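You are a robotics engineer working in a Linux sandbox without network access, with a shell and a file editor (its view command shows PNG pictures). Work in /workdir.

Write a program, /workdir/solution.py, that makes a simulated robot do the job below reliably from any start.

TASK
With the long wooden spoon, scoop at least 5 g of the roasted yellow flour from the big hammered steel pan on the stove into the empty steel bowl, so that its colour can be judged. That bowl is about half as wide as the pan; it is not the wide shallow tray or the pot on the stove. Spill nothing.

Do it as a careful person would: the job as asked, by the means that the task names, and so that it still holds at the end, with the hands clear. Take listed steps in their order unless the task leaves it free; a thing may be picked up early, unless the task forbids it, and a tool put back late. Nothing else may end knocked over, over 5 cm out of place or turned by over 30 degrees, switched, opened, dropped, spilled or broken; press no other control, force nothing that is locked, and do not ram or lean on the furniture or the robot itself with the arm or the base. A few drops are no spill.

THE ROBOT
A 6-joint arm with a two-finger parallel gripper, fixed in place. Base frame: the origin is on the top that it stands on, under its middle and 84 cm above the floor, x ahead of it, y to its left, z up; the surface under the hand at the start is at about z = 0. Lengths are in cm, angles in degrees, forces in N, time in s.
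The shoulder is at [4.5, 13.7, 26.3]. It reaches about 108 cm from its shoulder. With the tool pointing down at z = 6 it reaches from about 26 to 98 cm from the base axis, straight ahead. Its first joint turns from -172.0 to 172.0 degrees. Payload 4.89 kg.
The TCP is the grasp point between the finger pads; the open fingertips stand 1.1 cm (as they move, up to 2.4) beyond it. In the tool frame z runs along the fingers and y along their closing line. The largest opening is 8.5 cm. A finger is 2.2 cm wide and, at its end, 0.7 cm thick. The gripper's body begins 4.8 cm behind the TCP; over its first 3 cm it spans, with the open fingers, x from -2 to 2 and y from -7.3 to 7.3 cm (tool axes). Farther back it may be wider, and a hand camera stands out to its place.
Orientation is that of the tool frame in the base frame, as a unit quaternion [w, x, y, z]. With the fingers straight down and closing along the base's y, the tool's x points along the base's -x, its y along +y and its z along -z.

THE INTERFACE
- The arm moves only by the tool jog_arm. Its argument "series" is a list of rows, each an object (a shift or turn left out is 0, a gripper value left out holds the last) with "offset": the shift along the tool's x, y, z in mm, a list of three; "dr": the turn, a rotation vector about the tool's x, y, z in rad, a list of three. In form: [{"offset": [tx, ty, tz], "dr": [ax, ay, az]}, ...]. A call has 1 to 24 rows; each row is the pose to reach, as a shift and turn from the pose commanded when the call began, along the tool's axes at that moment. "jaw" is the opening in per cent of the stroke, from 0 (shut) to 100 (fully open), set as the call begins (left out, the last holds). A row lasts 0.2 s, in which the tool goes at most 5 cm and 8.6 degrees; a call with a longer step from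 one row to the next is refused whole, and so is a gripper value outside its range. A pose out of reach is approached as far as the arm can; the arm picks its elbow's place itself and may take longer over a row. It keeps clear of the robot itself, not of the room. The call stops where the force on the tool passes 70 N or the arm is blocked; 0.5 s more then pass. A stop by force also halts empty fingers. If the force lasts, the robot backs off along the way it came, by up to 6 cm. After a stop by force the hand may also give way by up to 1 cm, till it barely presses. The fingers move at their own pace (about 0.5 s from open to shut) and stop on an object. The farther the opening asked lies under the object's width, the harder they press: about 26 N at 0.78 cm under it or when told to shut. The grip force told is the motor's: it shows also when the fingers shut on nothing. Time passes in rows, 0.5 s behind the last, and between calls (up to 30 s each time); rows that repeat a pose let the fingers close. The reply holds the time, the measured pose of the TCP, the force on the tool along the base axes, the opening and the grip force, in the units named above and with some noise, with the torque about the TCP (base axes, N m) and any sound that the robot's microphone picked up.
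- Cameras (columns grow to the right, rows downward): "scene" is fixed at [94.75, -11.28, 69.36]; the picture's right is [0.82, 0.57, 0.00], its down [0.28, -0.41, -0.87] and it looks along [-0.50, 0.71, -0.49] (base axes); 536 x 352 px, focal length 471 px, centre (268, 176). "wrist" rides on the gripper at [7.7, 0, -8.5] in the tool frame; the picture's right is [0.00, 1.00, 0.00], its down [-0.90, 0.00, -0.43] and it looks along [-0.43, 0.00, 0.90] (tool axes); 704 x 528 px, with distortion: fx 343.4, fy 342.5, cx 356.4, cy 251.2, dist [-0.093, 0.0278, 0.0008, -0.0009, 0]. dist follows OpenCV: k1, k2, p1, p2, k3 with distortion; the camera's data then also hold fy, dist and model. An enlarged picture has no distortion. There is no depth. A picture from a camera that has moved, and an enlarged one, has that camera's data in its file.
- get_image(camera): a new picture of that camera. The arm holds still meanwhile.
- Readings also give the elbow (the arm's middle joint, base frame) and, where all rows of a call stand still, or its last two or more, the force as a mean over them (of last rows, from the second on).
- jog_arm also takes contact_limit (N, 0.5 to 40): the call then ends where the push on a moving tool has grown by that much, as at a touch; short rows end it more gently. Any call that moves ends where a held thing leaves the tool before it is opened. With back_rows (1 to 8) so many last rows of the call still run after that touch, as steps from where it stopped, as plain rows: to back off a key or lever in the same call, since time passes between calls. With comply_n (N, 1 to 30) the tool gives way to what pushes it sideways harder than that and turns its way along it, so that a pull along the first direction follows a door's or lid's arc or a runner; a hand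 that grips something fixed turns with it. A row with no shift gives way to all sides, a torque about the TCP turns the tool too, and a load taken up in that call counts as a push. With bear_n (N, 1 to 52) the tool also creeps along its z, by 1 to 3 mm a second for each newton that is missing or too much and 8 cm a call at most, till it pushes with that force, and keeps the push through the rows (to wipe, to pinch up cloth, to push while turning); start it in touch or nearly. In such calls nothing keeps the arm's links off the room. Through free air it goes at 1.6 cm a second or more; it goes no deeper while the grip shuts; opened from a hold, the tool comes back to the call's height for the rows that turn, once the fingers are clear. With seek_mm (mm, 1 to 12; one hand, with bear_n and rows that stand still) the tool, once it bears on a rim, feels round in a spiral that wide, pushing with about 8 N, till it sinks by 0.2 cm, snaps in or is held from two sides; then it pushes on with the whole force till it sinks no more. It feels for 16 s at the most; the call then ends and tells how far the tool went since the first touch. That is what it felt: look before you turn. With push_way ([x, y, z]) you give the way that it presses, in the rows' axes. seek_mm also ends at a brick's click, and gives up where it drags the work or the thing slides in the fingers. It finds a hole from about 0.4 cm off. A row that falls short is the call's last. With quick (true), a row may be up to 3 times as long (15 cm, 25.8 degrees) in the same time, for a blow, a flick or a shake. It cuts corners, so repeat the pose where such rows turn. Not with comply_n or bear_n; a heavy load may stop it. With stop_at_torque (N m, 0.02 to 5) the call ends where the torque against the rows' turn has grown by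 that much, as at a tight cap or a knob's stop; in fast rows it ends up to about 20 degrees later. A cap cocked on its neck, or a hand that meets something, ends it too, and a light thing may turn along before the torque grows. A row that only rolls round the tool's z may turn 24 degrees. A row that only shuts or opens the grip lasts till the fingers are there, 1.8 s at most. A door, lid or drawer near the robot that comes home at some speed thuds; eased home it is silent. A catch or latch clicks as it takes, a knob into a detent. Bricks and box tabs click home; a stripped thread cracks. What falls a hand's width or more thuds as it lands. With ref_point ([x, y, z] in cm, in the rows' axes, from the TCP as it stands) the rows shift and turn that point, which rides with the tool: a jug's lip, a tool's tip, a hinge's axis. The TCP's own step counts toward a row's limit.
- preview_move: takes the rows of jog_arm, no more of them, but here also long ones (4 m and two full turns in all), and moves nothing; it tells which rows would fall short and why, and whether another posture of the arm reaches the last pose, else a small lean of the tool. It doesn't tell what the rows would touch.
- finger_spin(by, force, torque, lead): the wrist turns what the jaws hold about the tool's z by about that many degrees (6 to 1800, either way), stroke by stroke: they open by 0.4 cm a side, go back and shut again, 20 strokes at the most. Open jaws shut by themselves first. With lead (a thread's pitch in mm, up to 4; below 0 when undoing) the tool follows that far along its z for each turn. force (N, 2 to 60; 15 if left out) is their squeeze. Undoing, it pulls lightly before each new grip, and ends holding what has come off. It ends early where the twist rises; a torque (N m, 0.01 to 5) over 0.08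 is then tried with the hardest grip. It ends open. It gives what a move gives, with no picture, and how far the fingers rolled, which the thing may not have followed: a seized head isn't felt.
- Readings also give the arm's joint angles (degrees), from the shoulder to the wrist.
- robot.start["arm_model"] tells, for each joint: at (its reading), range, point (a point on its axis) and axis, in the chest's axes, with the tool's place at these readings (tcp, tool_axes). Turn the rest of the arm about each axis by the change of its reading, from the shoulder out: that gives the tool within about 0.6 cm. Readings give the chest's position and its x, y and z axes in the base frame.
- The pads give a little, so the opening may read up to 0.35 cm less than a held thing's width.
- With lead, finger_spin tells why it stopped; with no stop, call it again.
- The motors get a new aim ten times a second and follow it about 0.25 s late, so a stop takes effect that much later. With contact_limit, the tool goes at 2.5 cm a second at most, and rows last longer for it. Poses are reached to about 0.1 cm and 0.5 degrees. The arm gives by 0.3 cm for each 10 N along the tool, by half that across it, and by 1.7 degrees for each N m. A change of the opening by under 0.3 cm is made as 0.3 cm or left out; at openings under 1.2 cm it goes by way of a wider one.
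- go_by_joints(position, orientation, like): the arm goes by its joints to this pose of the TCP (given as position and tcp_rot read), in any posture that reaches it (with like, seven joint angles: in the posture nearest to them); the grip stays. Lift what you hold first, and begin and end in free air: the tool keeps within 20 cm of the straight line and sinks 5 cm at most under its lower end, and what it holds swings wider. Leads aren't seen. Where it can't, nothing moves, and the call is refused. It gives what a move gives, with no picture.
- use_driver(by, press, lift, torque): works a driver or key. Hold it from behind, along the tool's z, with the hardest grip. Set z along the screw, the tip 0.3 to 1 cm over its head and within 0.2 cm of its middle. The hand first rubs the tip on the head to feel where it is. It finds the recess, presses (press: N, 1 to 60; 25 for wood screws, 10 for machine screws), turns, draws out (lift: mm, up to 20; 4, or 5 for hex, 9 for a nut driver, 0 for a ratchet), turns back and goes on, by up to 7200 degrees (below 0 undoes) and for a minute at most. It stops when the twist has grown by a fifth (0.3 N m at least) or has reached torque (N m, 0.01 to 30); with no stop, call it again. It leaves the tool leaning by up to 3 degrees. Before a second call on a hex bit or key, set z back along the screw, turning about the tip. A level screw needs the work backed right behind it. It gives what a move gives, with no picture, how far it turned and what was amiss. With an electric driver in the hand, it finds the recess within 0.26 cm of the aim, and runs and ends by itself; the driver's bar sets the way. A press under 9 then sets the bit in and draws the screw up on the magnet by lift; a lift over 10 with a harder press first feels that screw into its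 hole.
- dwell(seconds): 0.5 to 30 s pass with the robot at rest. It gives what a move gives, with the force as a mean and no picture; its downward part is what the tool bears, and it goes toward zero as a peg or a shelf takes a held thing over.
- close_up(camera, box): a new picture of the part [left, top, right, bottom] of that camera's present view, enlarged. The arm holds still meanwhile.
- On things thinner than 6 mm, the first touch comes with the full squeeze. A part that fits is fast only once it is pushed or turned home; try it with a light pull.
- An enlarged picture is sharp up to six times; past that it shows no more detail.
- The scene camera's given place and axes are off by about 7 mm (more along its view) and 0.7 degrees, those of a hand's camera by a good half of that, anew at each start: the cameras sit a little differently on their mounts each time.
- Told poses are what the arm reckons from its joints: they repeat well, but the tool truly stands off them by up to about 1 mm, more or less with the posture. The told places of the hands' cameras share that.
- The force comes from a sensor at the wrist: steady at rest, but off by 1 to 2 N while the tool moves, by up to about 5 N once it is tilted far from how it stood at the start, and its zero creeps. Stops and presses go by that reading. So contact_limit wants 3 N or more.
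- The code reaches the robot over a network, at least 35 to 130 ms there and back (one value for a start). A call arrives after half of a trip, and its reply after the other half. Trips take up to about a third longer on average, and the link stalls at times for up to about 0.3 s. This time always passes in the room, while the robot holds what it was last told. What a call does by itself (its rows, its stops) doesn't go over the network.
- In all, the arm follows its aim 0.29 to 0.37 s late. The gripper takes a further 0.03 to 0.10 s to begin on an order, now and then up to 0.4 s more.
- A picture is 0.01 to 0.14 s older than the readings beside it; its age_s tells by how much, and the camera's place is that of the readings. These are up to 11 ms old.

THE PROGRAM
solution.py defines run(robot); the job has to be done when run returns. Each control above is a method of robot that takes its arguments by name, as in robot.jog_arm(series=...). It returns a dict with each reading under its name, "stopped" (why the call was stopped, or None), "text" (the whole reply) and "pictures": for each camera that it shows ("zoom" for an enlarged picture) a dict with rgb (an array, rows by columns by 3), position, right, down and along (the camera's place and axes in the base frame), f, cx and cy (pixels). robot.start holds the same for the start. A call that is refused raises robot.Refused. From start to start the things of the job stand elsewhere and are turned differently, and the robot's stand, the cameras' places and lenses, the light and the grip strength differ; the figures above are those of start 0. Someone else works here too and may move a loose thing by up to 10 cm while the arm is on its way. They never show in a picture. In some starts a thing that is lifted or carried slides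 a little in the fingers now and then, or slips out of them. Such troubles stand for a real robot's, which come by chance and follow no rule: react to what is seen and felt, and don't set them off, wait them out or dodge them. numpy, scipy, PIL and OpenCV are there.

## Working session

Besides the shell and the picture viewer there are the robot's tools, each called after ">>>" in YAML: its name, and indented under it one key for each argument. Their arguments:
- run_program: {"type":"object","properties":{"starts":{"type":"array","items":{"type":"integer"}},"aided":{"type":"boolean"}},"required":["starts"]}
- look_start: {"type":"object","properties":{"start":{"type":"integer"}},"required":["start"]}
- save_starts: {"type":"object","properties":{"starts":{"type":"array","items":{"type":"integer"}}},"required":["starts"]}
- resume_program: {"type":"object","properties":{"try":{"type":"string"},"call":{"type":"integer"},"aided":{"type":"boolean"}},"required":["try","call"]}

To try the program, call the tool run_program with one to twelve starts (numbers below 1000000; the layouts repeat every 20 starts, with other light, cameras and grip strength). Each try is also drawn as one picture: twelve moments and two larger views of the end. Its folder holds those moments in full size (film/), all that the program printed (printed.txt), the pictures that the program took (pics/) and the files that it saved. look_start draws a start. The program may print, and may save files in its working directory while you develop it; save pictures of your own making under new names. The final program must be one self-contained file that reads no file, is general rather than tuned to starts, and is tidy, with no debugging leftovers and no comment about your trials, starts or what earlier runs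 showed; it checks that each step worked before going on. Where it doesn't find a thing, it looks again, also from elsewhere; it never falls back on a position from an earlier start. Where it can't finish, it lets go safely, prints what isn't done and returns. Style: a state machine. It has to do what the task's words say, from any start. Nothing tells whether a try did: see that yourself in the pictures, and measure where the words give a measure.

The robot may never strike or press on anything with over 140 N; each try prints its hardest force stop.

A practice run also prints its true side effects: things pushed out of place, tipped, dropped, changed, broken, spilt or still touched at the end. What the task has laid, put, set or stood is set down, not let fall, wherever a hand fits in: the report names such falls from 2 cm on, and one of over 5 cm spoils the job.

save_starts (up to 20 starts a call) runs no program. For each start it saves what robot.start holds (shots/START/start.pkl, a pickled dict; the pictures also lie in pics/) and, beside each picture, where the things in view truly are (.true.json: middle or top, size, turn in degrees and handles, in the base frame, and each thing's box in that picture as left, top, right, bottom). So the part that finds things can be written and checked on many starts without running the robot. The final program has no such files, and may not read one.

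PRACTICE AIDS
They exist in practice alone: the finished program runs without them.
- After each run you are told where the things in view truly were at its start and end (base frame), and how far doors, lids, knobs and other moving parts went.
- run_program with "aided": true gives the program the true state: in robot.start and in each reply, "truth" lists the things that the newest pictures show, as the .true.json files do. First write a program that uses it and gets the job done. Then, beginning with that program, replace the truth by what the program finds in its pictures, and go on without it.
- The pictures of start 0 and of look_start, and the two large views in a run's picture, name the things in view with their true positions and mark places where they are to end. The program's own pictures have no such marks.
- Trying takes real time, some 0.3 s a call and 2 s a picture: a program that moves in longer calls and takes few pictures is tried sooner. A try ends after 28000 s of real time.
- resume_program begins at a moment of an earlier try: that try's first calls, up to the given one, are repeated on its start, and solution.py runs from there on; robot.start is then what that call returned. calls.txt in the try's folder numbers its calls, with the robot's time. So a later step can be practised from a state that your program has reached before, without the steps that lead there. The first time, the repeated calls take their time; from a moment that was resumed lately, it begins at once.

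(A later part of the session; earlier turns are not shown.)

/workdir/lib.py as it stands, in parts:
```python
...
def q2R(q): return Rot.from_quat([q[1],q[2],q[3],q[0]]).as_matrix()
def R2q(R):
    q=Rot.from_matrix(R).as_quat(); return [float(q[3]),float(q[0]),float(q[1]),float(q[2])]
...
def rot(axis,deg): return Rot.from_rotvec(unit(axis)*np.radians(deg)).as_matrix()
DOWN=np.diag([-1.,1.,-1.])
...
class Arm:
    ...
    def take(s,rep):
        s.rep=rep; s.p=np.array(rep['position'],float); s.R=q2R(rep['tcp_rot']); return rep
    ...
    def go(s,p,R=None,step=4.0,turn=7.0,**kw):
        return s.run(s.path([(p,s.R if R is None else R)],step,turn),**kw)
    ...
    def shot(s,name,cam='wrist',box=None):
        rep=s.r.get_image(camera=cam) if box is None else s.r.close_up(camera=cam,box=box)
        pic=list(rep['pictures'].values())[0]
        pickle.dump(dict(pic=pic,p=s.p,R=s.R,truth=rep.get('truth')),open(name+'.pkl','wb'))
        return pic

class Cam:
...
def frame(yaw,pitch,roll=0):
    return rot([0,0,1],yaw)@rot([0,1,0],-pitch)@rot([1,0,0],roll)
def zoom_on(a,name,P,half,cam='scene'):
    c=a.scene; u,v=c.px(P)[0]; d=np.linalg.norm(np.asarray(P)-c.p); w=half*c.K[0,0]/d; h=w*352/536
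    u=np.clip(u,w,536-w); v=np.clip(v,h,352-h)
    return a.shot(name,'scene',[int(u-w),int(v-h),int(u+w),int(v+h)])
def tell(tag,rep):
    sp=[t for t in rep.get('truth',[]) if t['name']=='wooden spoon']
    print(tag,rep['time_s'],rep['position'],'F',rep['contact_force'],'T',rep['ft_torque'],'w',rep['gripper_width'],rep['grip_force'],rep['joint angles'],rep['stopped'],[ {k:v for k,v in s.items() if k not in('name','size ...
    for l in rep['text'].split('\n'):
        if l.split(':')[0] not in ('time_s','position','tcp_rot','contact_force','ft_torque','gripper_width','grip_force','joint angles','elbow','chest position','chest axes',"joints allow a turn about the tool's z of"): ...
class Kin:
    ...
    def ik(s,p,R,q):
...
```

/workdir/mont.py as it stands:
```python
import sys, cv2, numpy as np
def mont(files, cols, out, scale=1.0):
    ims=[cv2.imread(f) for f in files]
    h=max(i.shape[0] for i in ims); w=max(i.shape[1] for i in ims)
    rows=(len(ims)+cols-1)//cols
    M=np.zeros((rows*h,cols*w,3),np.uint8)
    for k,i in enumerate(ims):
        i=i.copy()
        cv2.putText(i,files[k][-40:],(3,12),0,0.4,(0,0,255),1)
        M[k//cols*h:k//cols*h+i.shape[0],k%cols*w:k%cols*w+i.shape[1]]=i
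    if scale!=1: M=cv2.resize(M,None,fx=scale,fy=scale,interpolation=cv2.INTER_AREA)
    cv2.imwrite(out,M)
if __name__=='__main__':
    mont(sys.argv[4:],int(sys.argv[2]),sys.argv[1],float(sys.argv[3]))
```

>>> resume_program:
  try: "runs/004_start5"
  call: 18
  aided: true

```text
start 5: the program ran to its end; ended at 50 s after 25 calls; force stops 0; side effects: wooden spoon is still touched; picture: runs/005_start5/film.png
truly, at the start (base frame, cm): wooden spoon middle [72.8, 48.3, 18.8], turned -26.0 degrees; hammered steel kadhai pan middle [65.0, 55.0, 16.1], turned 0.0 degrees; large steel bowl middle [35.0, 46.0, 3.0], turned 0.0 degrees; steel almond bowl middle [41.5, 21.5, 2.0], turned 0.0 degrees; steel cashew bowl middle [30.5, 22.0, 2.0], turned 0.0 degrees; steel raisin bowl middle [19.5, 21.0, 2.0], turned 0.0 degrees
truly, at the end (base frame, cm): wooden spoon middle [60.7, 44.3, 25.8], turned -32.0 degrees; hammered steel kadhai pan middle [65.0, 55.0, 16.1], turned 0.0 degrees; large steel bowl middle [35.0, 46.0, 3.0], turned 0.0 degrees; left brass burner middle [64.7, 54.2, 10.3], turned 0.0 degrees; black pan support middle [64.7, 54.2, 10.3], turned 36.0 degrees; steel pot tongs middle [62.8, 28.6, 1.6], turned -119.0 degrees; pot tongs handle middle [64.1, 31.0, 1.3], turned to -6.0 degrees (shut -6.0, open 35.0); middle gas knob middle [92.6, 37.7, 4.9], turned to -0.0 degrees (shut 0.0, open 180.0); steel ghee bowl middle [85.3, 23.9, 2.4], turned 0.0 degrees; small black tempering pan middle [103.8, 45.5, 11.8], turned -52.0 degrees; middle brass burner middle [91.2, 65.7, 10.3], turned 0.0 degrees; black pan support middle [91.2, 65.7, 10.4], turned 40.0 degrees; steel pot middle [93.5, 67.7, 16.8], turned 0.0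 degrees; steel almond bowl middle [41.5, 21.5, 2.0], turned 0.0 degrees; right gas knob middle [103.8, 37.7, 4.9], turned to -0.0 degrees (shut 0.0, open 180.0)
truly, parts that move: left gas knob turns from 0 (shut) to 180 (open) degrees: -0 at the start, -0 to -0 on the way, -0 at the end; middle gas knob turns from 0 (shut) to 180 (open) degrees: -0 at the start, -0 to -0 on the way, -0 at the end; pot tongs handle turns from -6 (shut) to 35 (open) degrees: -6 at the start, -6 to -6 on the way, -6 at the end; right gas knob turns from 0 (shut) to 180 (open) degrees: -0 at the start, -0 to -0 on the way, -0 at the end
.7, -36.3, 89.9] None [{'centre': [60.4, 44.2, 24.7], 'yaw': -30.0, 'tilt': 0, 'foot_top_z': [24.0, 25.4]}]
c1 24.1 [50.74, 32.82, 25.09] F [2.0, -2.4, 0.3] T [-0.15, 0.14, 0.48] w 0.68 29.6 [1.7, 11.1, 0.0, 135.7, 56.2, -41.7, 89.8] None [{'centre': [44.6, 38.5, 24.9], 'yaw': -42.0, 'tilt': 0, 'foot_top_z': [24.2, 25.5]}]
c2 28.1 [50.69, 32.77, 9.97] F [1.7, -2.6, 0.3] T [-0.17, 0.14, 0.49] w 0.68 29.7 [1.6, 39.6, 0.0, 136.9, 86.7, -41.6, 90.2] None [{'centre': [44.8, 38.4, 9.7], 'yaw': -42.0, 'tilt': 0, 'foot_top_z': [9.1, 10.4]}]
p15 30.4 [50.61, 32.81, 13.34] F [1.4, -2.4, 0.0] T [-0.15, 0.12, 0.42] w 0.68 29.2 [1.7, 32.7, 0.0, 137.7, 80.2, -41.7, 74.6] None [{'centre': [44.7, 38.4, 10.9], 'yaw': -42.0, 'tilt': 16, 'foot_top_z': [5.8, 15.9]}]
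p30 32.6 [49.13, 34.1, 17.79] F [1.5, -2.5, -0.5] T [-0.11, 0.05, 0.45] w 0.68 29.7 [4.4, 23.7, 0.0, 139.1, 73.0, -44.4, 60.1] None [{'centre': [43.9, 39.1, 13.3], 'yaw': -43.0, 'tilt': 30, 'foot_top_z': [4.3, 22.3]}]
p40 34.7 [47.52, 35.39, 20.17] F [1.4, -2.5, -0.1] T [-0.11, 0.12, 0.42] w 0.68 29.6 [7.4, 18.6, 0.0, 140.1, 69.0, -47.4, 50.4] None [{'centre': [43.0, 39.8, 14.5], 'yaw': -43.0, 'tilt': 40, 'foot_top_z': [3.3, 25.8]}]
p50 36.6 [45.6, 37.03, 22.64] F [1.3, -2.7, 0.4] T [-0.08, 0.15, 0.42] w 0.68 29.4 [11.1, 13.0, 0.0, 140.1, 62.9, -50.7, 39.8] None [{'centre': [41.8, 40.7, 16.0], 'yaw': -43.0, 'tilt': 50, 'foot_top_z': [2.8, 29.2]}]
p60 38.3 [43.32, 38.95, 24.79] F [1.1, -2.8, 0.6] T [-0.09, 0.18, 0.41] w 0.68 29.0 [16.6, 8.6, 0.0, 140.2, 58.7, -56.9, 30.1] None [{'centre': [40.5, 41.9, 17.3], 'yaw': -45.0, 'tilt': 60, 'foot_top_z': [2.6, 32.1]}]
p70 40.2 [40.9, 40.97, 26.28] F [1.7, -2.8, 0.2] T [-0.05, 0.13, 0.49] w 0.68 29.1 [22.4, 5.6, 0.0, 139.7, 55.1, -62.4, 19.8] None [{'centre': [39.0, 43.1, 17.8], 'yaw': -47.0, 'tilt': 70, 'foot_top_z': [1.9, 33.7]}]
up 42.3 [42.87, 39.41, 31.75] F [1.2, -2.8, 0.0] T [-0.05, 0.13, 0.42] w 0.68 29.9 [17.7, -2.4, 0.0, 135.9, 43.6, -57.7, 29.6] None [{'centre': [39.9, 42.5, 23.8], 'yaw': -45.0, 'tilt': 60, 'foot_top_z': [9.0, 38.7]}]
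up2 47.1 [50.64, 32.87, 13.94] F [1.2, -2.0, 0.4] T [-0.09, 0.16, 0.35] w 0.68 29.4 [1.7, 31.8, 0.0, 137.7, 79.6, -41.6, 90.2] None [{'centre': [44.0, 39.0, 13.7], 'yaw': -42.0, 'tilt': 0, 'foot_top_z': [13.1, 14.3]}]
up3 49.5 [67.81, 39.8, 26.04] F [0.9, -2.5, 0.2] T [-0.08, 0.09, 0.33] w 0.68 29.4 [6.2, 31.8, 0.0, 100.5, 42.5, -36.3, 89.9] None [{'centre': [60.7, 44.3, 25.8], 'yaw': -32.0, 'tilt': 0, 'foot_top_z': [25.1, 26.5]}]
```

```bash
cd /workdir; R=runs/005_start5; head -3 $R/printed.txt; python3 mont.py v/b.png 3 1 $(ls $R/pics/*zoom.png | tail -n 11)
```

```text
c0 19.6 [67.73, 39.82, 24.98] F [1.5, -2.2, -0.4] T [-0.07, 0.05, 0.41] w 0.68 30.0 [6.2, 32.8, 0.0, 100.9, 43.7, -36.3, 89.9] None [{'centre': [60.4, 44.2, 24.7], 'yaw': -30.0, 'tilt': 0, 'foot_top_z': [24.0, 25.4]}]
c1 24.1 [50.74, 32.82, 25.09] F [2.0, -2.4, 0.3] T [-0.15, 0.14, 0.48] w 0.68 29.6 [1.7, 11.1, 0.0, 135.7, 56.2, -41.7, 89.8] None [{'centre': [44.6, 38.5, 24.9], 'yaw': -42.0, 'tilt': 0, 'foot_top_z': [24.2, 25.5]}]
c2 28.1 [50.69, 32.77, 9.97] F [1.7, -2.6, 0.3] T [-0.17, 0.14, 0.49] w 0.68 29.7 [1.6, 39.6, 0.0, 136.9, 86.7, -41.6, 90.2] None [{'centre': [44.8, 38.4, 9.7], 'yaw': -42.0, 'tilt': 0, 'foot_top_z': [9.1, 10.4]}]
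```

View /workdir/v/b.png

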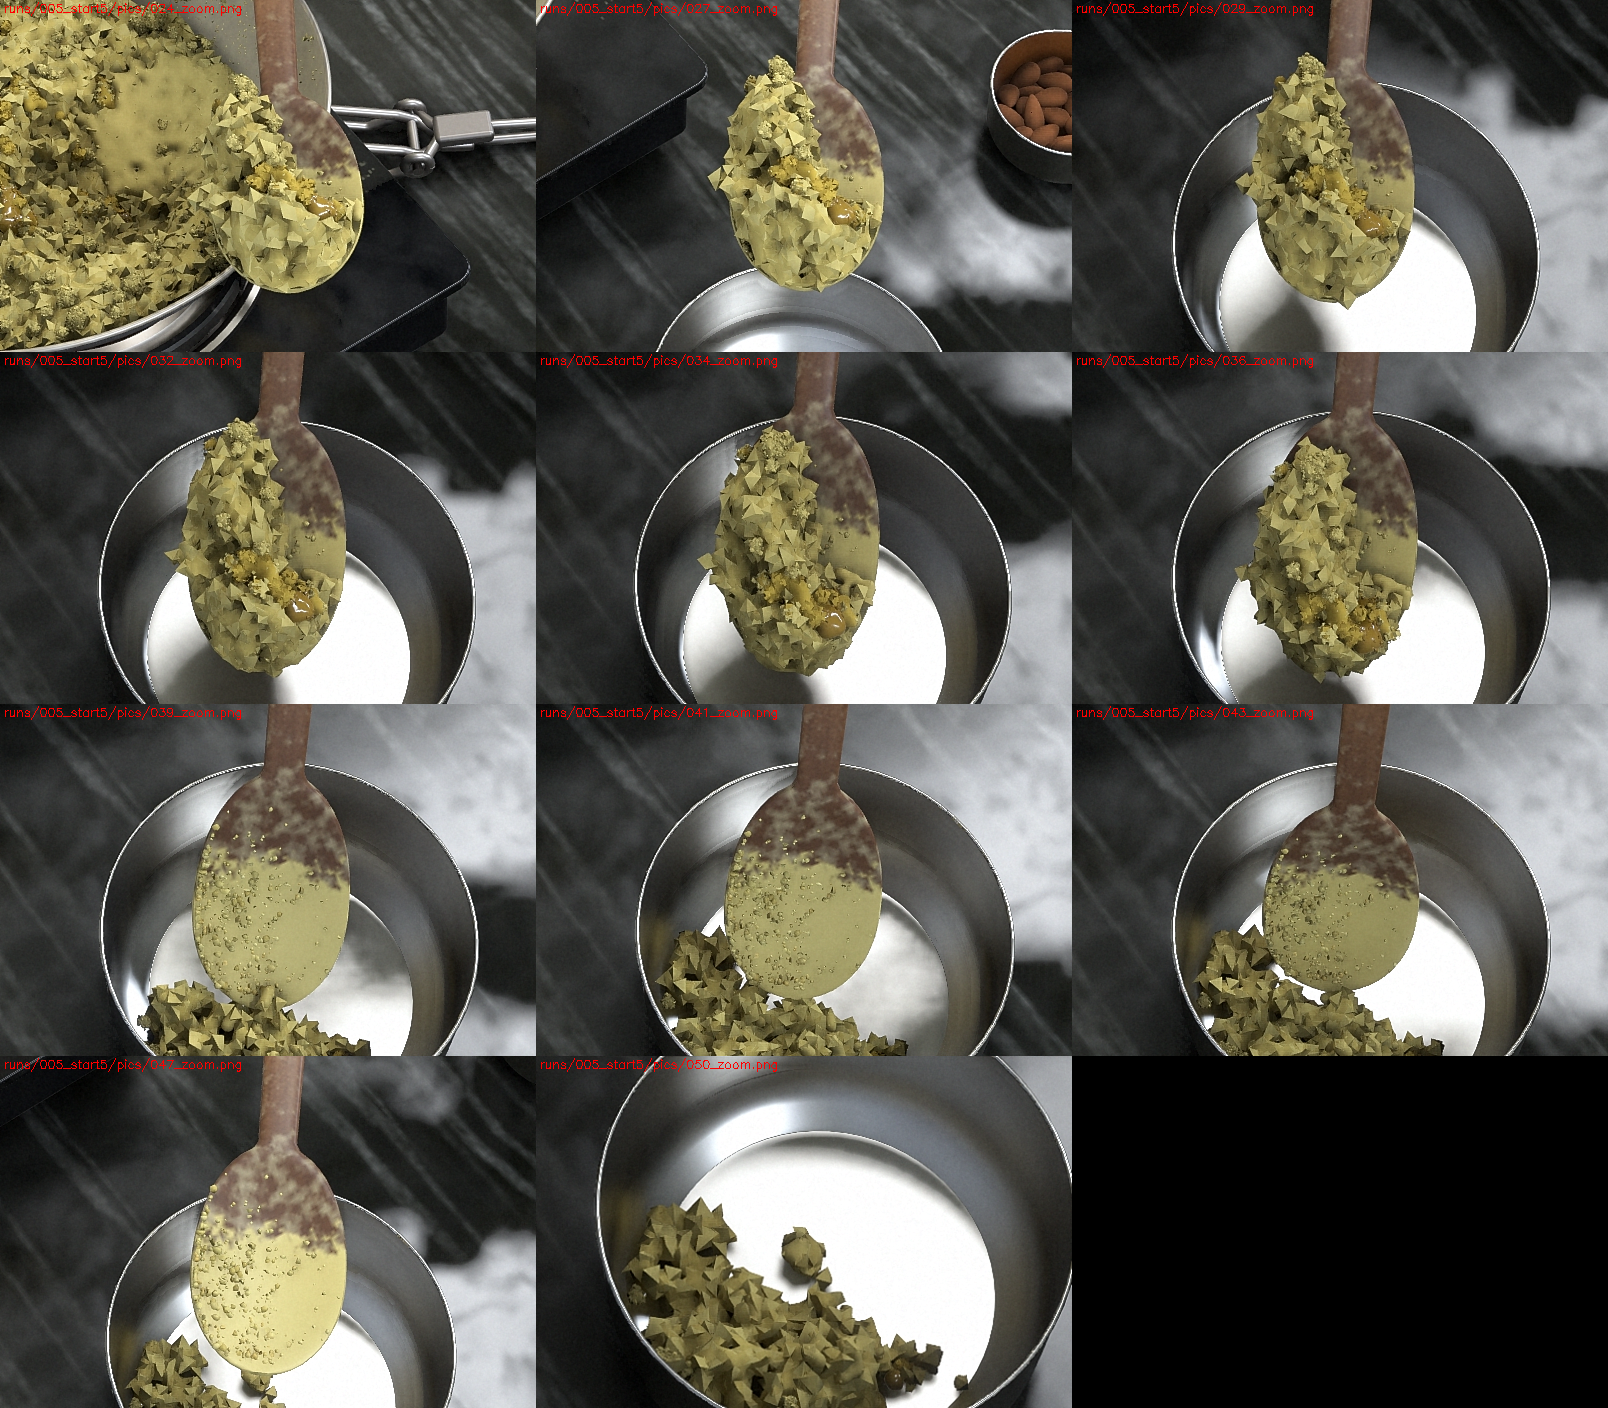

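```bash
cd /workdir; cat > ex5.py <<'E'
G=np.array([[1,0,0],[0,0,1],[0,-1,0]])
class Spy:
    def __init__(s,r): s.r=r; s.start=r.start; s.last={}; s.n=0; s.held=False; s.rel=None; s.see(r.start,'start')
    def see(s,rep,nm):
        for t in rep.get('truth',[]):
            if 'size' not in t or t['name'] in('black pan support',): continue
            c=np.array(t['centre'])
            if t['name']=='wooden spoon' and s.held:
                R=q2R(rep['tcp_rot']); rel=R.T@(c-rep['position']); ax=R.T@frame(t['yaw'],t['tilt'])[:,0]
                if s.rel is None or np.linalg.norm(rel-s.rel)>0.3:
                    print('  inhand',s.n,rep['time_s'],rel.round(1),ax.round(2),'w',rep['gripper_width'],'tcp',rep['position']); s.rel=rel
            elif t['name'] in s.last and np.linalg.norm(c-s.last[t['name']])>0.25:
                print('  MOVED',s.n,nm,rep['time_s'],t['name'],s.last[t['name']],c,t['yaw'],t['tilt'],'tcp',rep['position'])
            s.last[t['name']]=c
        if rep.get('stopped'): print('  STOP',s.n,rep['time_s'],rep['stopped'],rep['position'],rep['gripper_width'])
        for l in rep['text'].split('\n'):
            if 'sound' in l or 'reach' in l or 'heard' in l: print('  >>',s.n,l[:200])
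    def __getattr__(s,nm):
        def f(**kw):
            rep=getattr(s.r,nm)(**kw); s.n+=1; s.see(rep,nm); return rep
        return f
def run(robot):
    robot=Spy(robot)
    a=Arm(robot); a.scene=Cam(robot.start['pictures']['scene']); K=Kin(robot.start)
    T=robot.last
    pan=T['hammered steel kadhai pan']; bowl=T['large steel bowl']
    a.go([a.p[0],a.p[1],max(a.p[2],42)])
    a.go([bowl[0]+2,bowl[1]-3,42],rot([0,1,0],15)@DOWN); a.shot('v0')
    a.go([pan[0]-7,pan[1]-3,44],DOWN); a.shot('v1')
    a.go([pan[0]-3,pan[1]-25,40],DOWN); a.shot('v2'); a.shot('sv','scene')
    c=T['wooden spoon']; S=frame(-26,22)
    def pose(h,yaw,pitch,roll=0):
        S=frame(yaw,pitch,roll); return np.asarray(h)+S[:,0]*20.5,S@G
    def goh(h,yaw,pitch,roll=0,step=1.0,turn=2.0):
        return a.go(*pose(h,yaw,pitch,roll),step=step,turn=turn)
    head=c-12*S[:,0]
    p,R=pose(head,-26,22)
    p0=p-R[:,2]*12+[0,0,14]
    q,ok=K.ik(p0,R,[0,35,90,35,-27,68])
    a.take(robot.go_by_joints(position=p0.tolist(),orientation=R2q(R),like=np.insert(q,2,0).tolist()))
    a.go(p-R[:,2]*9,R,jaw=60); a.shot('pre')
    a.go(p,R,step=2)
    a.run([(a.p,a.R)]*4,jaw=0); robot.held=True; a.shot('shut')
    goh(head+[0,0,4],-26,14,step=0.6)
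    goh(head+[0,0,10],-26,0,step=0.6); zoom_on(a,'load',head+[0,0,10],10); a.shot('sl','scene')
    bowl=T['large steel bowl']
    goh([(bowl[0]+head[0])/2,(bowl[1]+head[1])/2,25],-33,0); a.shot('sm','scene')
    bowl=T['large steel bowl']
    goh([bowl[0],bowl[1],22],-40,0)
    bowl=T['large steel bowl']
    goh([bowl[0],bowl[1],10],-40,0); a.shot('sb','scene'); a.shot('wb')
    bowl=T['large steel bowl']; u=frame(-40,0)[:,0]
    goh([bowl[0],bowl[1],7.5]+u*1.0,-40,25)
    goh([bowl[0],bowl[1],7]+u*2.2,-40,45)
    goh([bowl[0],bowl[1],7.5]+u*1.7,-40,62)
    goh([bowl[0],bowl[1],13],-40,10,turn=5)
    goh([bowl[0],bowl[1],25],-40,0,step=3)
    goh(head+[0,0,12],-26,0,step=3)
    goh(head+S[:,0]*3+[0,0,4],-26,22,turn=4)
    goh(head+[0,0,0.5],-26,21,step=0.5); tell('down',a.rep)
    robot.held=False
    a.run([(a.p,a.R)]*4,jaw=60)
    a.go(a.p-a.R[:,2]*10,step=2); a.shot('post')
    a.go(a.p+[0,0,14])
    R=rot([0,1,0],15)@DOWN; p0=np.array([bowl[0]+2,bowl[1],36])
    q,ok=K.ik(p0,R,K.q0)
    a.take(robot.go_by_joints(position=p0.tolist(),orientation=R2q(R),like=np.insert(q,2,0).tolist())); a.shot('chk')
E
cat lib.py ex5.py > solution.py
```

```text
(no output)
```

>>> run_program:
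  starts: [0,1,2,3,4,6,7,8]
  aided: true

```text
start 0: the program crashed; ended at 17 s after 14 calls; force stops 0; side effects: wooden spoon is still touched; picture: runs/006_start0/film.png
truly, at the start (base frame, cm): wooden spoon middle [72.8, 48.3, 18.8], turned -26.0 degrees; hammered steel kadhai pan middle [65.0, 55.0, 16.1], turned 0.0 degrees; large steel bowl middle [35.0, 46.0, 3.0], turned 0.0 degrees; steel almond bowl middle [41.5, 21.5, 2.0], turned 0.0 degrees; pot tongs handle middle [64.1, 31.0, 1.3], turned to -6.0 degrees (shut -6.0, open 35.0); steel pot tongs middle [62.8, 28.6, 1.6], turned -119.0 degrees; steel cashew bowl middle [30.5, 22.0, 2.0], turned 0.0 degrees
truly, at the end (base frame, cm): wooden spoon middle [72.8, 48.3, 18.8], turned -26.0 degrees; hammered steel kadhai pan middle [65.0, 55.0, 16.1], turned 0.0 degrees; large steel bowl middle [35.0, 46.0, 3.0], turned 0.0 degrees; black pan support middle [64.7, 54.2, 10.3], turned 36.0 degrees; small black tempering pan middle [103.8, 45.5, 11.8], turned -52.0 degrees; middle brass burner middle [91.2, 65.7, 10.3], turned 0.0 degrees; black pan support middle [91.2, 65.7, 10.4], turned 40.0 degrees; steel pot middle [93.5, 67.7, 16.8], turned 0.0 degrees; black pan support middle [119.5, 54.2, 10.4], turned 48.0 degrees
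truly, parts that move: pot tongs handle turns from -6 (shut) to 35 (open) degrees: -6 at the start, -6 to -6 on the way, -6 at the end; left gas knob turns from 0 (shut) to 180 (open) degrees: -0 at the start, -0 to -0 on the way, -0 at the end; middle gas knob turns from 0 (shut) to 180 (open) degrees: -0 at the start, -0 to -0 on the way, -0 at the end; right gas knob turns from 0 (shut) to 180 (open) degrees: -0 at the start, -0 to -0 on the way, -0 at the end; lighter plunger slides from 0 (shut) to 14 (open) mm: -0 at the start, -0 to -0 on the way, -0 at the end
Traceback (most recent call last):
  File "solution.py", line 147, in run
    a.run([(a.p,a.R)]*4,jaw=0); robot.held=True; a.shot('shut')
                                                 ~~~~~~^^^^^^^^
  File "solution.py", line 40, in shot
    rep=s.r.get_image(camera=cam) if box is None else s.r.close_up(camera=cam,box=box)
        ~~~~~~~~~~~~~^^^^^^^^^^^^
  File "solution.py", line 124, in f
    rep=getattr(s.r,nm)(**kw); s.n+=1; s.see(rep,nm); return rep
                                       ~~~~~^^^^^^^^
  File "solution.py", line 113, in see
    R=q2R(rep['tcp_rot']); rel=R.T@(c-rep['position']); ax=R.T@frame(t['yaw'],t['tilt'])[:,0]
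          ~~~^^^^^^^^^^^
KeyError: 'tcp_rot'

start 1: the program crashed; ended at 16 s after 14 calls; force stops 0; side effects: wooden spoon is still touched; picture: runs/006_start1/film.png
truly, at the start (base frame, cm): wooden spoon middle [62.8, 48.3, 18.8], turned -26.0 degrees; hammered steel kadhai pan middle [55.0, 55.0, 16.1], turned 0.0 degrees; large steel bowl middle [25.0, 46.0, 3.0], turned 0.0 degrees; black pan support middle [54.7, 54.2, 10.3], turned 36.0 degrees; pot tongs handle middle [54.1, 31.0, 1.3], turned to -6.0 degrees (shut -6.0, open 35.0); steel pot tongs middle [52.8, 28.6, 1.6], turned -119.0 degrees; left gas knob middle [71.7, 37.7, 4.9], turned to -0.0 degrees (shut 0.0, open 180.0); steel ghee spoon middle [77.0, 21.1, 3.5], turned -50.0 degrees; steel ghee bowl middle [75.3, 23.9, 2.4], turned 0.0 degrees; middle gas knob middle [82.6, 37.7, 4.9], turned to -0.0 degrees (shut 0.0, open 180.0); steel almond bowl middle [31.5, 21.5, 2.0], turned 0.0 degrees
truly, at the end (base frame, cm): wooden spoon middle [62.8, 48.4, 18.8], turned -26.0 degrees; hammered steel kadhai pan middle [55.1, 55.0, 16.1], turned 0.0 degrees; large steel bowl middle [25.0, 46.0, 3.0], turned 0.0 degrees; black pan support middle [54.7, 54.2, 10.3], turned 36.0 degrees; middle gas knob middle [82.6, 37.7, 4.9], turned to -0.0 degrees (shut 0.0, open 180.0); small black tempering pan middle [93.8, 45.5, 11.8], turned -52.0 degrees; middle brass burner middle [81.2, 65.7, 10.3], turned 0.0 degrees; black pan support middle [81.2, 65.7, 10.4], turned 40.0 degrees; steel pot middle [83.5, 67.7, 16.8], turned 0.0 degrees; steel pot tongs middle [52.8, 28.6, 1.6], turned -119.0 degrees; steel ghee bowl middle [75.3, 23.9, 2.4], turned 0.0 degrees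; pot tongs handle middle [54.1, 31.0, 1.3], turned to -6.0 degrees (shut -6.0, open 35.0); steel ghee spoon middle [77.0, 21.1, 3.5], turned -50.0 degrees; lighter plunger middle [98.6, 25.1, 1.0], slid to -0.0 (shut 0.0, open 1.4); right brass burner middle [109.5, 54.2, 10.3], turned 0.0 degrees; black pan support middle [109.5, 54.2, 10.4], turned 48.0 degrees
truly, parts that move: pot tongs handle turns from -6 (shut) to 35 (open) degrees: -6 at the start, -6 to -6 on the way, -6 at the end; left gas knob turns from 0 (shut) to 180 (open) degrees: -0 at the start, -0 to -0 on the way, -0 at the end; middle gas knob turns from 0 (shut) to 180 (open) degrees: -0 at the start, -0 to -0 on the way, -0 at the end; right gas knob turns from 0 (shut) to 180 (open) degrees: -0 at the start, -0 to -0 on the way, -0 at the end; lighter plunger slides from 0 (shut) to 14 (open) mm: -0 at the start, -0 to -0 on the way, -0 at the end
Traceback (most recent call last):
  File "solution.py", line 147, in run
    a.run([(a.p,a.R)]*4,jaw=0); robot.held=True; a.shot('shut')
                                                 ~~~~~~^^^^^^^^
  File "solution.py", line 40, in shot
    rep=s.r.get_image(camera=cam) if box is None else s.r.close_up(camera=cam,box=box)
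        ~~~~~~~~~~~~~^^^^^^^^^^^^
  File "solution.py", line 124, in f
    rep=getattr(s.r,nm)(**kw); s.n+=1; s.see(rep,nm); return rep
                                       ~~~~~^^^^^^^^
  File "solution.py", line 113, in see
    R=q2R(rep['tcp_rot']); rel=R.T@(c-rep['position']); ax=R.T@frame(t['yaw'],t['tilt'])[:,0]
          ~~~^^^^^^^^^^^
KeyError: 'tcp_rot'

start 2: the program crashed; ended at 17 s after 14 calls; force stops 0; side effects: wooden spoon is still touched; picture: runs/006_start2/film.png
truly, at the start (base frame, cm): wooden spoon middle [72.8, 48.3, 18.8], turned -26.0 degrees; hammered steel kadhai pan middle [65.0, 55.0, 16.1], turned 0.0 degrees; large steel bowl middle [35.0, 46.0, 3.0], turned 0.0 degrees
truly, at the end (base frame, cm): wooden spoon middle [72.8, 48.4, 18.8], turned -26.0 degrees; hammered steel kadhai pan middle [65.0, 55.0, 16.1], turned 0.0 degrees; large steel bowl middle [35.0, 46.0, 3.0], turned 0.0 degrees; left gas knob middle [81.7, 37.7, 4.9], turned to -0.0 degrees (shut 0.0, open 180.0); black pan support middle [64.7, 54.2, 10.3], turned 36.0 degrees; small black tempering pan middle [103.8, 45.5, 11.8], turned -52.0 degrees; middle brass burner middle [91.2, 65.7, 10.3], turned 0.0 degrees; black pan support middle [91.2, 65.7, 10.4], turned 40.0 degrees; steel pot middle [93.5, 67.7, 16.8], turned 0.0 degrees; steel pot tongs middle [62.8, 28.6, 1.6], turned -119.0 degrees; pot tongs handle middle [64.1, 31.0, 1.3], turned to -6.0 degrees (shut -6.0, open 35.0); black pan support middle [119.5, 54.2, 10.4], turned 48.0 degrees
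truly, parts that move: pot tongs handle turns from -6 (shut) to 35 (open) degrees: -6 at the start, -6 to -6 on the way, -6 at the end; left gas knob turns from 0 (shut) to 180 (open) degrees: -0 at the start, -0 to -0 on the way, -0 at the end; middle gas knob turns from 0 (shut) to 180 (open) degrees: -0 at the start, -0 to -0 on the way, -0 at the end; right gas knob turns from 0 (shut) to 180 (open) degrees: -0 at the start, -0 to -0 on the way, -0 at the end
Traceback (most recent call last):
  File "solution.py", line 147, in run
    a.run([(a.p,a.R)]*4,jaw=0); robot.held=True; a.shot('shut')
                                                 ~~~~~~^^^^^^^^
  File "solution.py", line 40, in shot
    rep=s.r.get_image(camera=cam) if box is None else s.r.close_up(camera=cam,box=box)
        ~~~~~~~~~~~~~^^^^^^^^^^^^
  File "solution.py", line 124, in f
    rep=getattr(s.r,nm)(**kw); s.n+=1; s.see(rep,nm); return rep
                                       ~~~~~^^^^^^^^
  File "solution.py", line 113, in see
    R=q2R(rep['tcp_rot']); rel=R.T@(c-rep['position']); ax=R.T@frame(t['yaw'],t['tilt'])[:,0]
          ~~~^^^^^^^^^^^
KeyError: 'tcp_rot'

start 3: the program crashed; ended at 16 s after 14 calls; force stops 0; side effects: wooden spoon is still touched; picture: runs/006_start3/film.png
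truly, at the start (base frame, cm): wooden spoon middle [67.8, 48.3, 18.8], turned -26.0 degrees; hammered steel kadhai pan middle [60.0, 55.0, 16.1], turned 0.0 degrees; large steel bowl middle [30.0, 46.0, 3.0], turned 0.0 degrees; big steel spoon middle [-1.0, 44.3, 0.2], turned 12.0 degrees; steel sugar bowl middle [-4.0, 25.0, 3.1], turned 0.0 degrees; wide steel mixing tray middle [1.0, 74.0, 2.0], turned 0.0 degrees; steel raisin bowl middle [14.5, 21.0, 2.0], turned 0.0 degrees
truly, at the end (base frame, cm): wooden spoon middle [67.8, 48.4, 18.8], turned -26.0 degrees; hammered steel kadhai pan middle [60.0, 55.0, 16.1], turned 0.0 degrees; large steel bowl middle [30.0, 46.0, 3.0], turned 0.0 degrees; black pan support middle [59.7, 54.2, 10.3], turned 36.0 degrees; small black tempering pan middle [98.8, 45.5, 11.8], turned -52.0 degrees; middle brass burner middle [86.2, 65.7, 10.3], turned 0.0 degrees; black pan support middle [86.2, 65.7, 10.4], turned 40.0 degrees; steel pot middle [88.5, 67.7, 16.8], turned 0.0 degrees; black pan support middle [114.5, 54.2, 10.4], turned 48.0 degrees
truly, parts that move: pot tongs handle turns from -6 (shut) to 35 (open) degrees: -6 at the start, -6 to -6 on the way, -6 at the end; left gas knob turns from 0 (shut) to 180 (open) degrees: -0 at the start, -0 to -0 on the way, -0 at the end; middle gas knob turns from 0 (shut) to 180 (open) degrees: -0 at the start, -0 to -0 on the way, -0 at the end; right gas knob turns from 0 (shut) to 180 (open) degrees: -0 at the start, -0 to -0 on the way, -0 at the end; lighter plunger slides from 0 (shut) to 14 (open) mm: -0 at the start, -0 to -0 on the way, -0 at the end
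Traceback (most recent call last):
  File "solution.py", line 147, in run
    a.run([(a.p,a.R)]*4,jaw=0); robot.held=True; a.shot('shut')
                                                 ~~~~~~^^^^^^^^
  File "solution.py", line 40, in shot
    rep=s.r.get_image(camera=cam) if box is None else s.r.close_up(camera=cam,box=box)
        ~~~~~~~~~~~~~^^^^^^^^^^^^
  File "solution.py", line 124, in f
    rep=getattr(s.r,nm)(**kw); s.n+=1; s.see(rep,nm); return rep
                                       ~~~~~^^^^^^^^
  File "solution.py", line 113, in see
    R=q2R(rep['tcp_rot']); rel=R.T@(c-rep['position']); ax=R.T@frame(t['yaw'],t['tilt'])[:,0]
          ~~~^^^^^^^^^^^
KeyError: 'tcp_rot'

start 4: the program crashed; ended at 15 s after 14 calls; force stops 0; side effects: wooden spoon is still touched; picture: runs/006_start4/film.png
truly, at the start (base frame, cm): wooden spoon middle [67.8, 48.3, 18.8], turned -26.0 degrees; hammered steel kadhai pan middle [60.0, 55.0, 16.1], turned 0.0 degrees; large steel bowl middle [30.0, 46.0, 3.0], turned 0.0 degrees; black pan support middle [59.7, 54.2, 10.3], turned 36.0 degrees; steel almond bowl middle [36.5, 21.5, 2.0], turned 0.0 degrees
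truly, at the end (base frame, cm): wooden spoon middle [67.8, 48.4, 18.8], turned -26.0 degrees; hammered steel kadhai pan middle [60.0, 55.0, 16.1], turned 0.0 degrees; large steel bowl middle [30.0, 46.0, 3.0], turned 0.0 degrees; left gas knob middle [76.7, 37.7, 4.9], turned to -0.0 degrees (shut 0.0, open 180.0); black pan support middle [59.7, 54.2, 10.3], turned 36.0 degrees; middle gas knob middle [87.6, 37.7, 4.9], turned to -0.0 degrees (shut 0.0, open 180.0); small black tempering pan middle [98.8, 45.5, 11.8], turned -52.0 degrees; middle brass burner middle [86.2, 65.7, 10.3], turned 0.0 degrees; black pan support middle [86.2, 65.7, 10.4], turned 40.0 degrees; steel pot middle [88.5, 67.7, 16.8], turned 0.0 degrees; black pan support middle [114.5, 54.2, 10.4], turned 48.0 degrees
truly, parts that move: pot tongs handle turns from -6 (shut) to 35 (open) degrees: -6 at the start, -6 to -6 on the way, -6 at the end; left gas knob turns from 0 (shut) to 180 (open) degrees: -0 at the start, -0 to -0 on the way, -0 at the end; middle gas knob turns from 0 (shut) to 180 (open) degrees: -0 at the start, -0 to -0 on the way, -0 at the end; right gas knob turns from 0 (shut) to 180 (open) degrees: -0 at the start, -0 to -0 on the way, -0 at the end; lighter plunger slides from 0 (shut) to 14 (open) mm: -0 at the start, -0 to -0 on the way, -0 at the end
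Traceback (most recent call last):
  File "solution.py", line 147, in run
    a.run([(a.p,a.R)]*4,jaw=0); robot.held=True; a.shot('shut')
                                                 ~~~~~~^^^^^^^^
  File "solution.py", line 40, in shot
    rep=s.r.get_image(camera=cam) if box is None else s.r.close_up(camera=cam,box=box)
        ~~~~~~~~~~~~~^^^^^^^^^^^^
  File "solution.py", line 124, in f
    rep=getattr(s.r,nm)(**kw); s.n+=1; s.see(rep,nm); return rep
                                       ~~~~~^^^^^^^^
  File "solution.py", line 113, in see
    R=q2R(rep['tcp_rot']); rel=R.T@(c-rep['position']); ax=R.T@frame(t['yaw'],t['tilt'])[:,0]
          ~~~^^^^^^^^^^^
KeyError: 'tcp_rot'

start 6: the program crashed; ended at 15 s after 14 calls; force stops 0; side effects: wooden spoon is still touched; picture: runs/006_start6/film.png
truly, at the start (base frame, cm): wooden spoon middle [72.8, 48.3, 18.8], turned -26.0 degrees; hammered steel kadhai pan middle [65.0, 55.0, 16.1], turned 0.0 degrees; large steel bowl middle [35.0, 46.0, 3.0], turned 0.0 degrees; steel cashew bowl middle [30.5, 22.0, 2.0], turned 0.0 degrees; steel almond bowl middle [41.5, 21.5, 2.0], turned 0.0 degrees; steel raisin bowl middle [19.5, 21.0, 2.0], turned 0.0 degrees
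truly, at the end (base frame, cm): wooden spoon middle [72.8, 48.4, 18.8], turned -26.0 degrees; hammered steel kadhai pan middle [65.0, 55.0, 16.1], turned 0.0 degrees; large steel bowl middle [35.0, 46.0, 3.0], turned 0.0 degrees; left gas knob middle [81.7, 37.7, 4.9], turned to -0.0 degrees (shut 0.0, open 180.0); black pan support middle [64.7, 54.2, 10.3], turned 36.0 degrees; small black tempering pan middle [103.8, 45.5, 11.8], turned -52.0 degrees; middle brass burner middle [91.2, 65.7, 10.3], turned 0.0 degrees; black pan support middle [91.2, 65.7, 10.4], turned 40.0 degrees; steel pot middle [93.5, 67.7, 16.8], turned 0.0 degrees; steel pot tongs middle [62.8, 28.6, 1.6], turned -119.0 degrees; pot tongs handle middle [64.1, 31.0, 1.3], turned to -6.0 degrees (shut -6.0, open 35.0); steel ghee bowl middle [85.3, 23.9, 2.4], turned 0.0 degrees; steel ghee spoon middle [87.0, 21.1, 3.5], turned -50.0 degrees; steel gas lighter middle [110.5, 33.0, 0.9], turned -104.0 degrees; lighter plunger middle [108.6, 25.1, 1.0], slid to -0.0 (shut 0.0, open 1.4); right brass burner middle [119.5, 54.2, 10.3], turned 0.0 degrees
truly, parts that move: pot tongs handle turns from -6 (shut) to 35 (open) degrees: -6 at the start, -6 to -6 on the way, -6 at the end; left gas knob turns from 0 (shut) to 180 (open) degrees: -0 at the start, -0 to -0 on the way, -0 at the end; middle gas knob turns from 0 (shut) to 180 (open) degrees: -0 at the start, -0 to -0 on the way, -0 at the end; right gas knob turns from 0 (shut) to 180 (open) degrees: -0 at the start, -0 to -0 on the way, -0 at the end; lighter plunger slides from 0 (shut) to 14 (open) mm: -0 at the start, -0 to -0 on the way, -0 at the end
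Traceback (most recent call last):
  File "solution.py", line 147, in run
    a.run([(a.p,a.R)]*4,jaw=0); robot.held=True; a.shot('shut')
                                                 ~~~~~~^^^^^^^^
  File "solution.py", line 40, in shot
    rep=s.r.get_image(camera=cam) if box is None else s.r.close_up(camera=cam,box=box)
        ~~~~~~~~~~~~~^^^^^^^^^^^^
  File "solution.py", line 124, in f
    rep=getattr(s.r,nm)(**kw); s.n+=1; s.see(rep,nm); return rep
                                       ~~~~~^^^^^^^^
  File "solution.py", line 113, in see
    R=q2R(rep['tcp_rot']); rel=R.T@(c-rep['position']); ax=R.T@frame(t['yaw'],t['tilt'])[:,0]
          ~~~^^^^^^^^^^^
KeyError: 'tcp_rot'

start 7: the program crashed; ended at 18 s after 14 calls; force stops 0; side effects: wooden spoon is still touched; picture: runs/006_start7/film.png
truly, at the start (base frame, cm): wooden spoon middle [72.8, 48.3, 18.8], turned -26.0 degrees; hammered steel kadhai pan middle [65.0, 55.0, 16.1], turned 0.0 degrees; large steel bowl middle [35.0, 46.0, 3.0], turned 0.0 degrees; steel almond bowl middle [41.5, 21.5, 2.0], turned 0.0 degrees; steel cashew bowl middle [30.5, 22.0, 2.0], turned 0.0 degrees
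truly, at the end (base frame, cm): wooden spoon middle [72.8, 48.3, 18.9], turned -26.0 degrees; hammered steel kadhai pan middle [65.0, 55.0, 16.1], turned 0.0 degrees; large steel bowl middle [35.0, 46.0, 3.0], turned 0.0 degrees; black pan support middle [64.7, 54.2, 10.3], turned 36.0 degrees; small black tempering pan middle [103.8, 45.5, 11.8], turned -52.0 degrees; middle brass burner middle [91.2, 65.7, 10.3], turned 0.0 degrees; black pan support middle [91.2, 65.7, 10.4], turned 40.0 degrees; steel pot middle [93.5, 67.7, 16.8], turned 0.0 degrees; steel pot tongs middle [62.8, 28.6, 1.6], turned -119.0 degrees; pot tongs handle middle [64.1, 31.0, 1.3], turned to -6.0 degrees (shut -6.0, open 35.0); black pan support middle [119.5, 54.2, 10.4], turned 48.0 degrees
truly, parts that move: pot tongs handle turns from -6 (shut) to 35 (open) degrees: -6 at the start, -6 to -6 on the way, -6 at the end; left gas knob turns from 0 (shut) to 180 (open) degrees: -0 at the start, -0 to -0 on the way, -0 at the end; middle gas knob turns from 0 (shut) to 180 (open) degrees: -0 at the start, -0 to -0 on the way, -0 at the end; right gas knob turns from 0 (shut) to 180 (open) degrees: -0 at the start, -0 to -0 on the way, -0 at the end; lighter plunger slides from 0 (shut) to 14 (open) mm: -0 at the start, -0 to -0 on the way, -0 at the end
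Traceback (most recent call last):
  File "solution.py", line 147, in run
    a.run([(a.p,a.R)]*4,jaw=0); robot.held=True; a.shot('shut')
                                                 ~~~~~~^^^^^^^^
  File "solution.py", line 40, in shot
    rep=s.r.get_image(camera=cam) if box is None else s.r.close_up(camera=cam,box=box)
        ~~~~~~~~~~~~~^^^^^^^^^^^^
  File "solution.py", line 124, in f
    rep=getattr(s.r,nm)(**kw); s.n+=1; s.see(rep,nm); return rep
                                       ~~~~~^^^^^^^^
  File "solution.py", line 113, in see
    R=q2R(rep['tcp_rot']); rel=R.T@(c-rep['position']); ax=R.T@frame(t['yaw'],t['tilt'])[:,0]
          ~~~^^^^^^^^^^^
KeyError: 'tcp_rot'

start 8: the program crashed; ended at 17 s after 14 calls; force stops 0; side effects: wooden spoon is still touched; picture: runs/006_start8/film.png
truly, at the start (base frame, cm): wooden spoon middle [72.8, 48.3, 18.8], turned -26.0 degrees; hammered steel kadhai pan middle [65.0, 55.0, 16.1], turned 0.0 degrees; large steel bowl middle [35.0, 46.0, 3.0], turned 0.0 degrees
truly, at the end (base frame, cm): wooden spoon middle [72.8, 48.4, 18.8], turned -26.0 degrees; hammered steel kadhai pan middle [65.0, 55.0, 16.1], turned 0.0 degrees; large steel bowl middle [35.0, 46.0, 3.0], turned 0.0 degrees; left gas knob middle [81.7, 37.7, 4.9], turned to -0.0 degrees (shut 0.0, open 180.0); black pan support middle [64.7, 54.2, 10.3], turned 36.0 degrees; small black tempering pan middle [103.8, 45.5, 11.8], turned -52.0 degrees; middle brass burner middle [91.2, 65.7, 10.3], turned 0.0 degrees; black pan support middle [91.2, 65.7, 10.4], turned 40.0 degrees; steel pot middle [93.5, 67.7, 16.8], turned 0.0 degrees; steel pot tongs middle [62.8, 28.6, 1.6], turned -119.0 degrees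; pot tongs handle middle [64.1, 31.0, 1.3], turned to -6.0 degrees (shut -6.0, open 35.0); black pan support middle [119.5, 54.2, 10.4], turned 48.0 degrees
truly, parts that move: pot tongs handle turns from -6 (shut) to 35 (open) degrees: -6 at the start, -6 to -6 on the way, -6 at the end; left gas knob turns from 0 (shut) to 180 (open) degrees: -0 at the start, -0 to -0 on the way, -0 at the end; middle gas knob turns from 0 (shut) to 180 (open) degrees: -0 at the start, -0 to -0 on the way, -0 at the end; right gas knob turns from 0 (shut) to 180 (open) degrees: -0 at the start, -0 to -0 on the way, -0 at the end; lighter plunger slides from 0 (shut) to 14 (open) mm: -0 at the start, -0 to -0 on the way, -0 at the end
Traceback (most recent call last):
  File "solution.py", line 147, in run
    a.run([(a.p,a.R)]*4,jaw=0); robot.held=True; a.shot('shut')
                                                 ~~~~~~^^^^^^^^
  File "solution.py", line 40, in shot
    rep=s.r.get_image(camera=cam) if box is None else s.r.close_up(camera=cam,box=box)
        ~~~~~~~~~~~~~^^^^^^^^^^^^
  File "solution.py", line 124, in f
    rep=getattr(s.r,nm)(**kw); s.n+=1; s.see(rep,nm); return rep
                                       ~~~~~^^^^^^^^
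  File "solution.py", line 113, in see
    R=q2R(rep['tcp_rot']); rel=R.T@(c-rep['position']); ax=R.T@frame(t['yaw'],t['tilt'])[:,0]
          ~~~^^^^^^^^^^^
KeyError: 'tcp_rot'
```

```bash
cd /workdir; python3 - <<'E'
s=open('ex5.py').read()
s=s.replace("""    def see(s,rep,nm):
""","""    def see(s,rep,nm):
        if 'tcp_rot' in rep: s.pose=rep
        else: rep={**s.pose,'truth':rep.get('truth',[]),'text':'','stopped':None}
""")
open('ex5.py','w').write(s)
E
cat lib.py ex5.py > solution.py
```

```text
(no output)
```

>>> run_program:
  starts: [9]
  aided: true

```text
start 9: the program ran to its end; ended at 62 s after 38 calls; force stops 0; side effects: none; picture: runs/007_start9/film.png
truly, at the start (base frame, cm): wooden spoon middle [72.8, 48.3, 18.8], turned -26.0 degrees; hammered steel kadhai pan middle [65.0, 55.0, 16.1], turned 0.0 degrees; large steel bowl middle [35.0, 46.0, 3.0], turned 0.0 degrees; steel cashew bowl middle [30.5, 22.0, 2.0], turned 0.0 degrees; steel raisin bowl middle [19.5, 21.0, 2.0], turned 0.0 degrees; steel almond bowl middle [41.5, 21.5, 2.0], turned 0.0 degrees; big steel spoon middle [4.0, 44.3, 0.2], turned 12.0 degrees; steel sugar bowl middle [1.0, 25.0, 3.1], turned 0.0 degrees
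truly, at the end (base frame, cm): wooden spoon middle [73.0, 48.3, 19.1], turned -25.0 degrees; hammered steel kadhai pan middle [65.0, 55.0, 16.1], turned 0.0 degrees; large steel bowl middle [35.0, 46.0, 3.0], turned 0.0 degrees; black pan support middle [64.7, 54.2, 10.3], turned 36.0 degrees; steel cashew bowl middle [30.5, 22.0, 2.0], turned 0.0 degrees; steel almond bowl middle [41.5, 21.5, 2.0], turned 0.0 degrees; dial middle [32.0, 77.0, 4.8], turned to 0.0 degrees (shut 0.0, open 355.0)
truly, parts that move: pot tongs handle turns from -6 (shut) to 35 (open) degrees: -6 at the start, -6 to -6 on the way, -6 at the end; left gas knob turns from 0 (shut) to 180 (open) degrees: -0 at the start, -0 to -0 on the way, -0 at the end; middle gas knob turns from 0 (shut) to 180 (open) degrees: -0 at the start, -0 to -0 on the way, -0 at the end; right gas knob turns from 0 (shut) to 180 (open) degrees: -0 at the start, -0 to -0 on the way, -0 at the end; lighter plunger slides from 0 (shut) to 14 (open) mm: -0 at the start, -0 to -0 on the way, -0 at the end; dial turns from 0 (shut) to 355 (open) degrees: 0 at the start, 0 to 0 on the way, 0 at the end
  inhand 14 15.6 [-8.5  0.2 -0. ] [1.   0.01 0.  ] w 0.68 tcp [79.83, 44.91, 22.14]
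down 53.8 [79.98, 44.83, 22.25] F [0.9, 1.2, -0.5] T [0.47, 0.14, 0.12] w 0.73 30.9 [8.5, 50.8, 0.0, 71.3, 31.9, -34.5, 69.1] None [{'centre': [72.9, 48.3, 19.0], 'yaw': -26.0, 'tilt': 20, 'foot_top_z': [12.7, 25.4]}]
```

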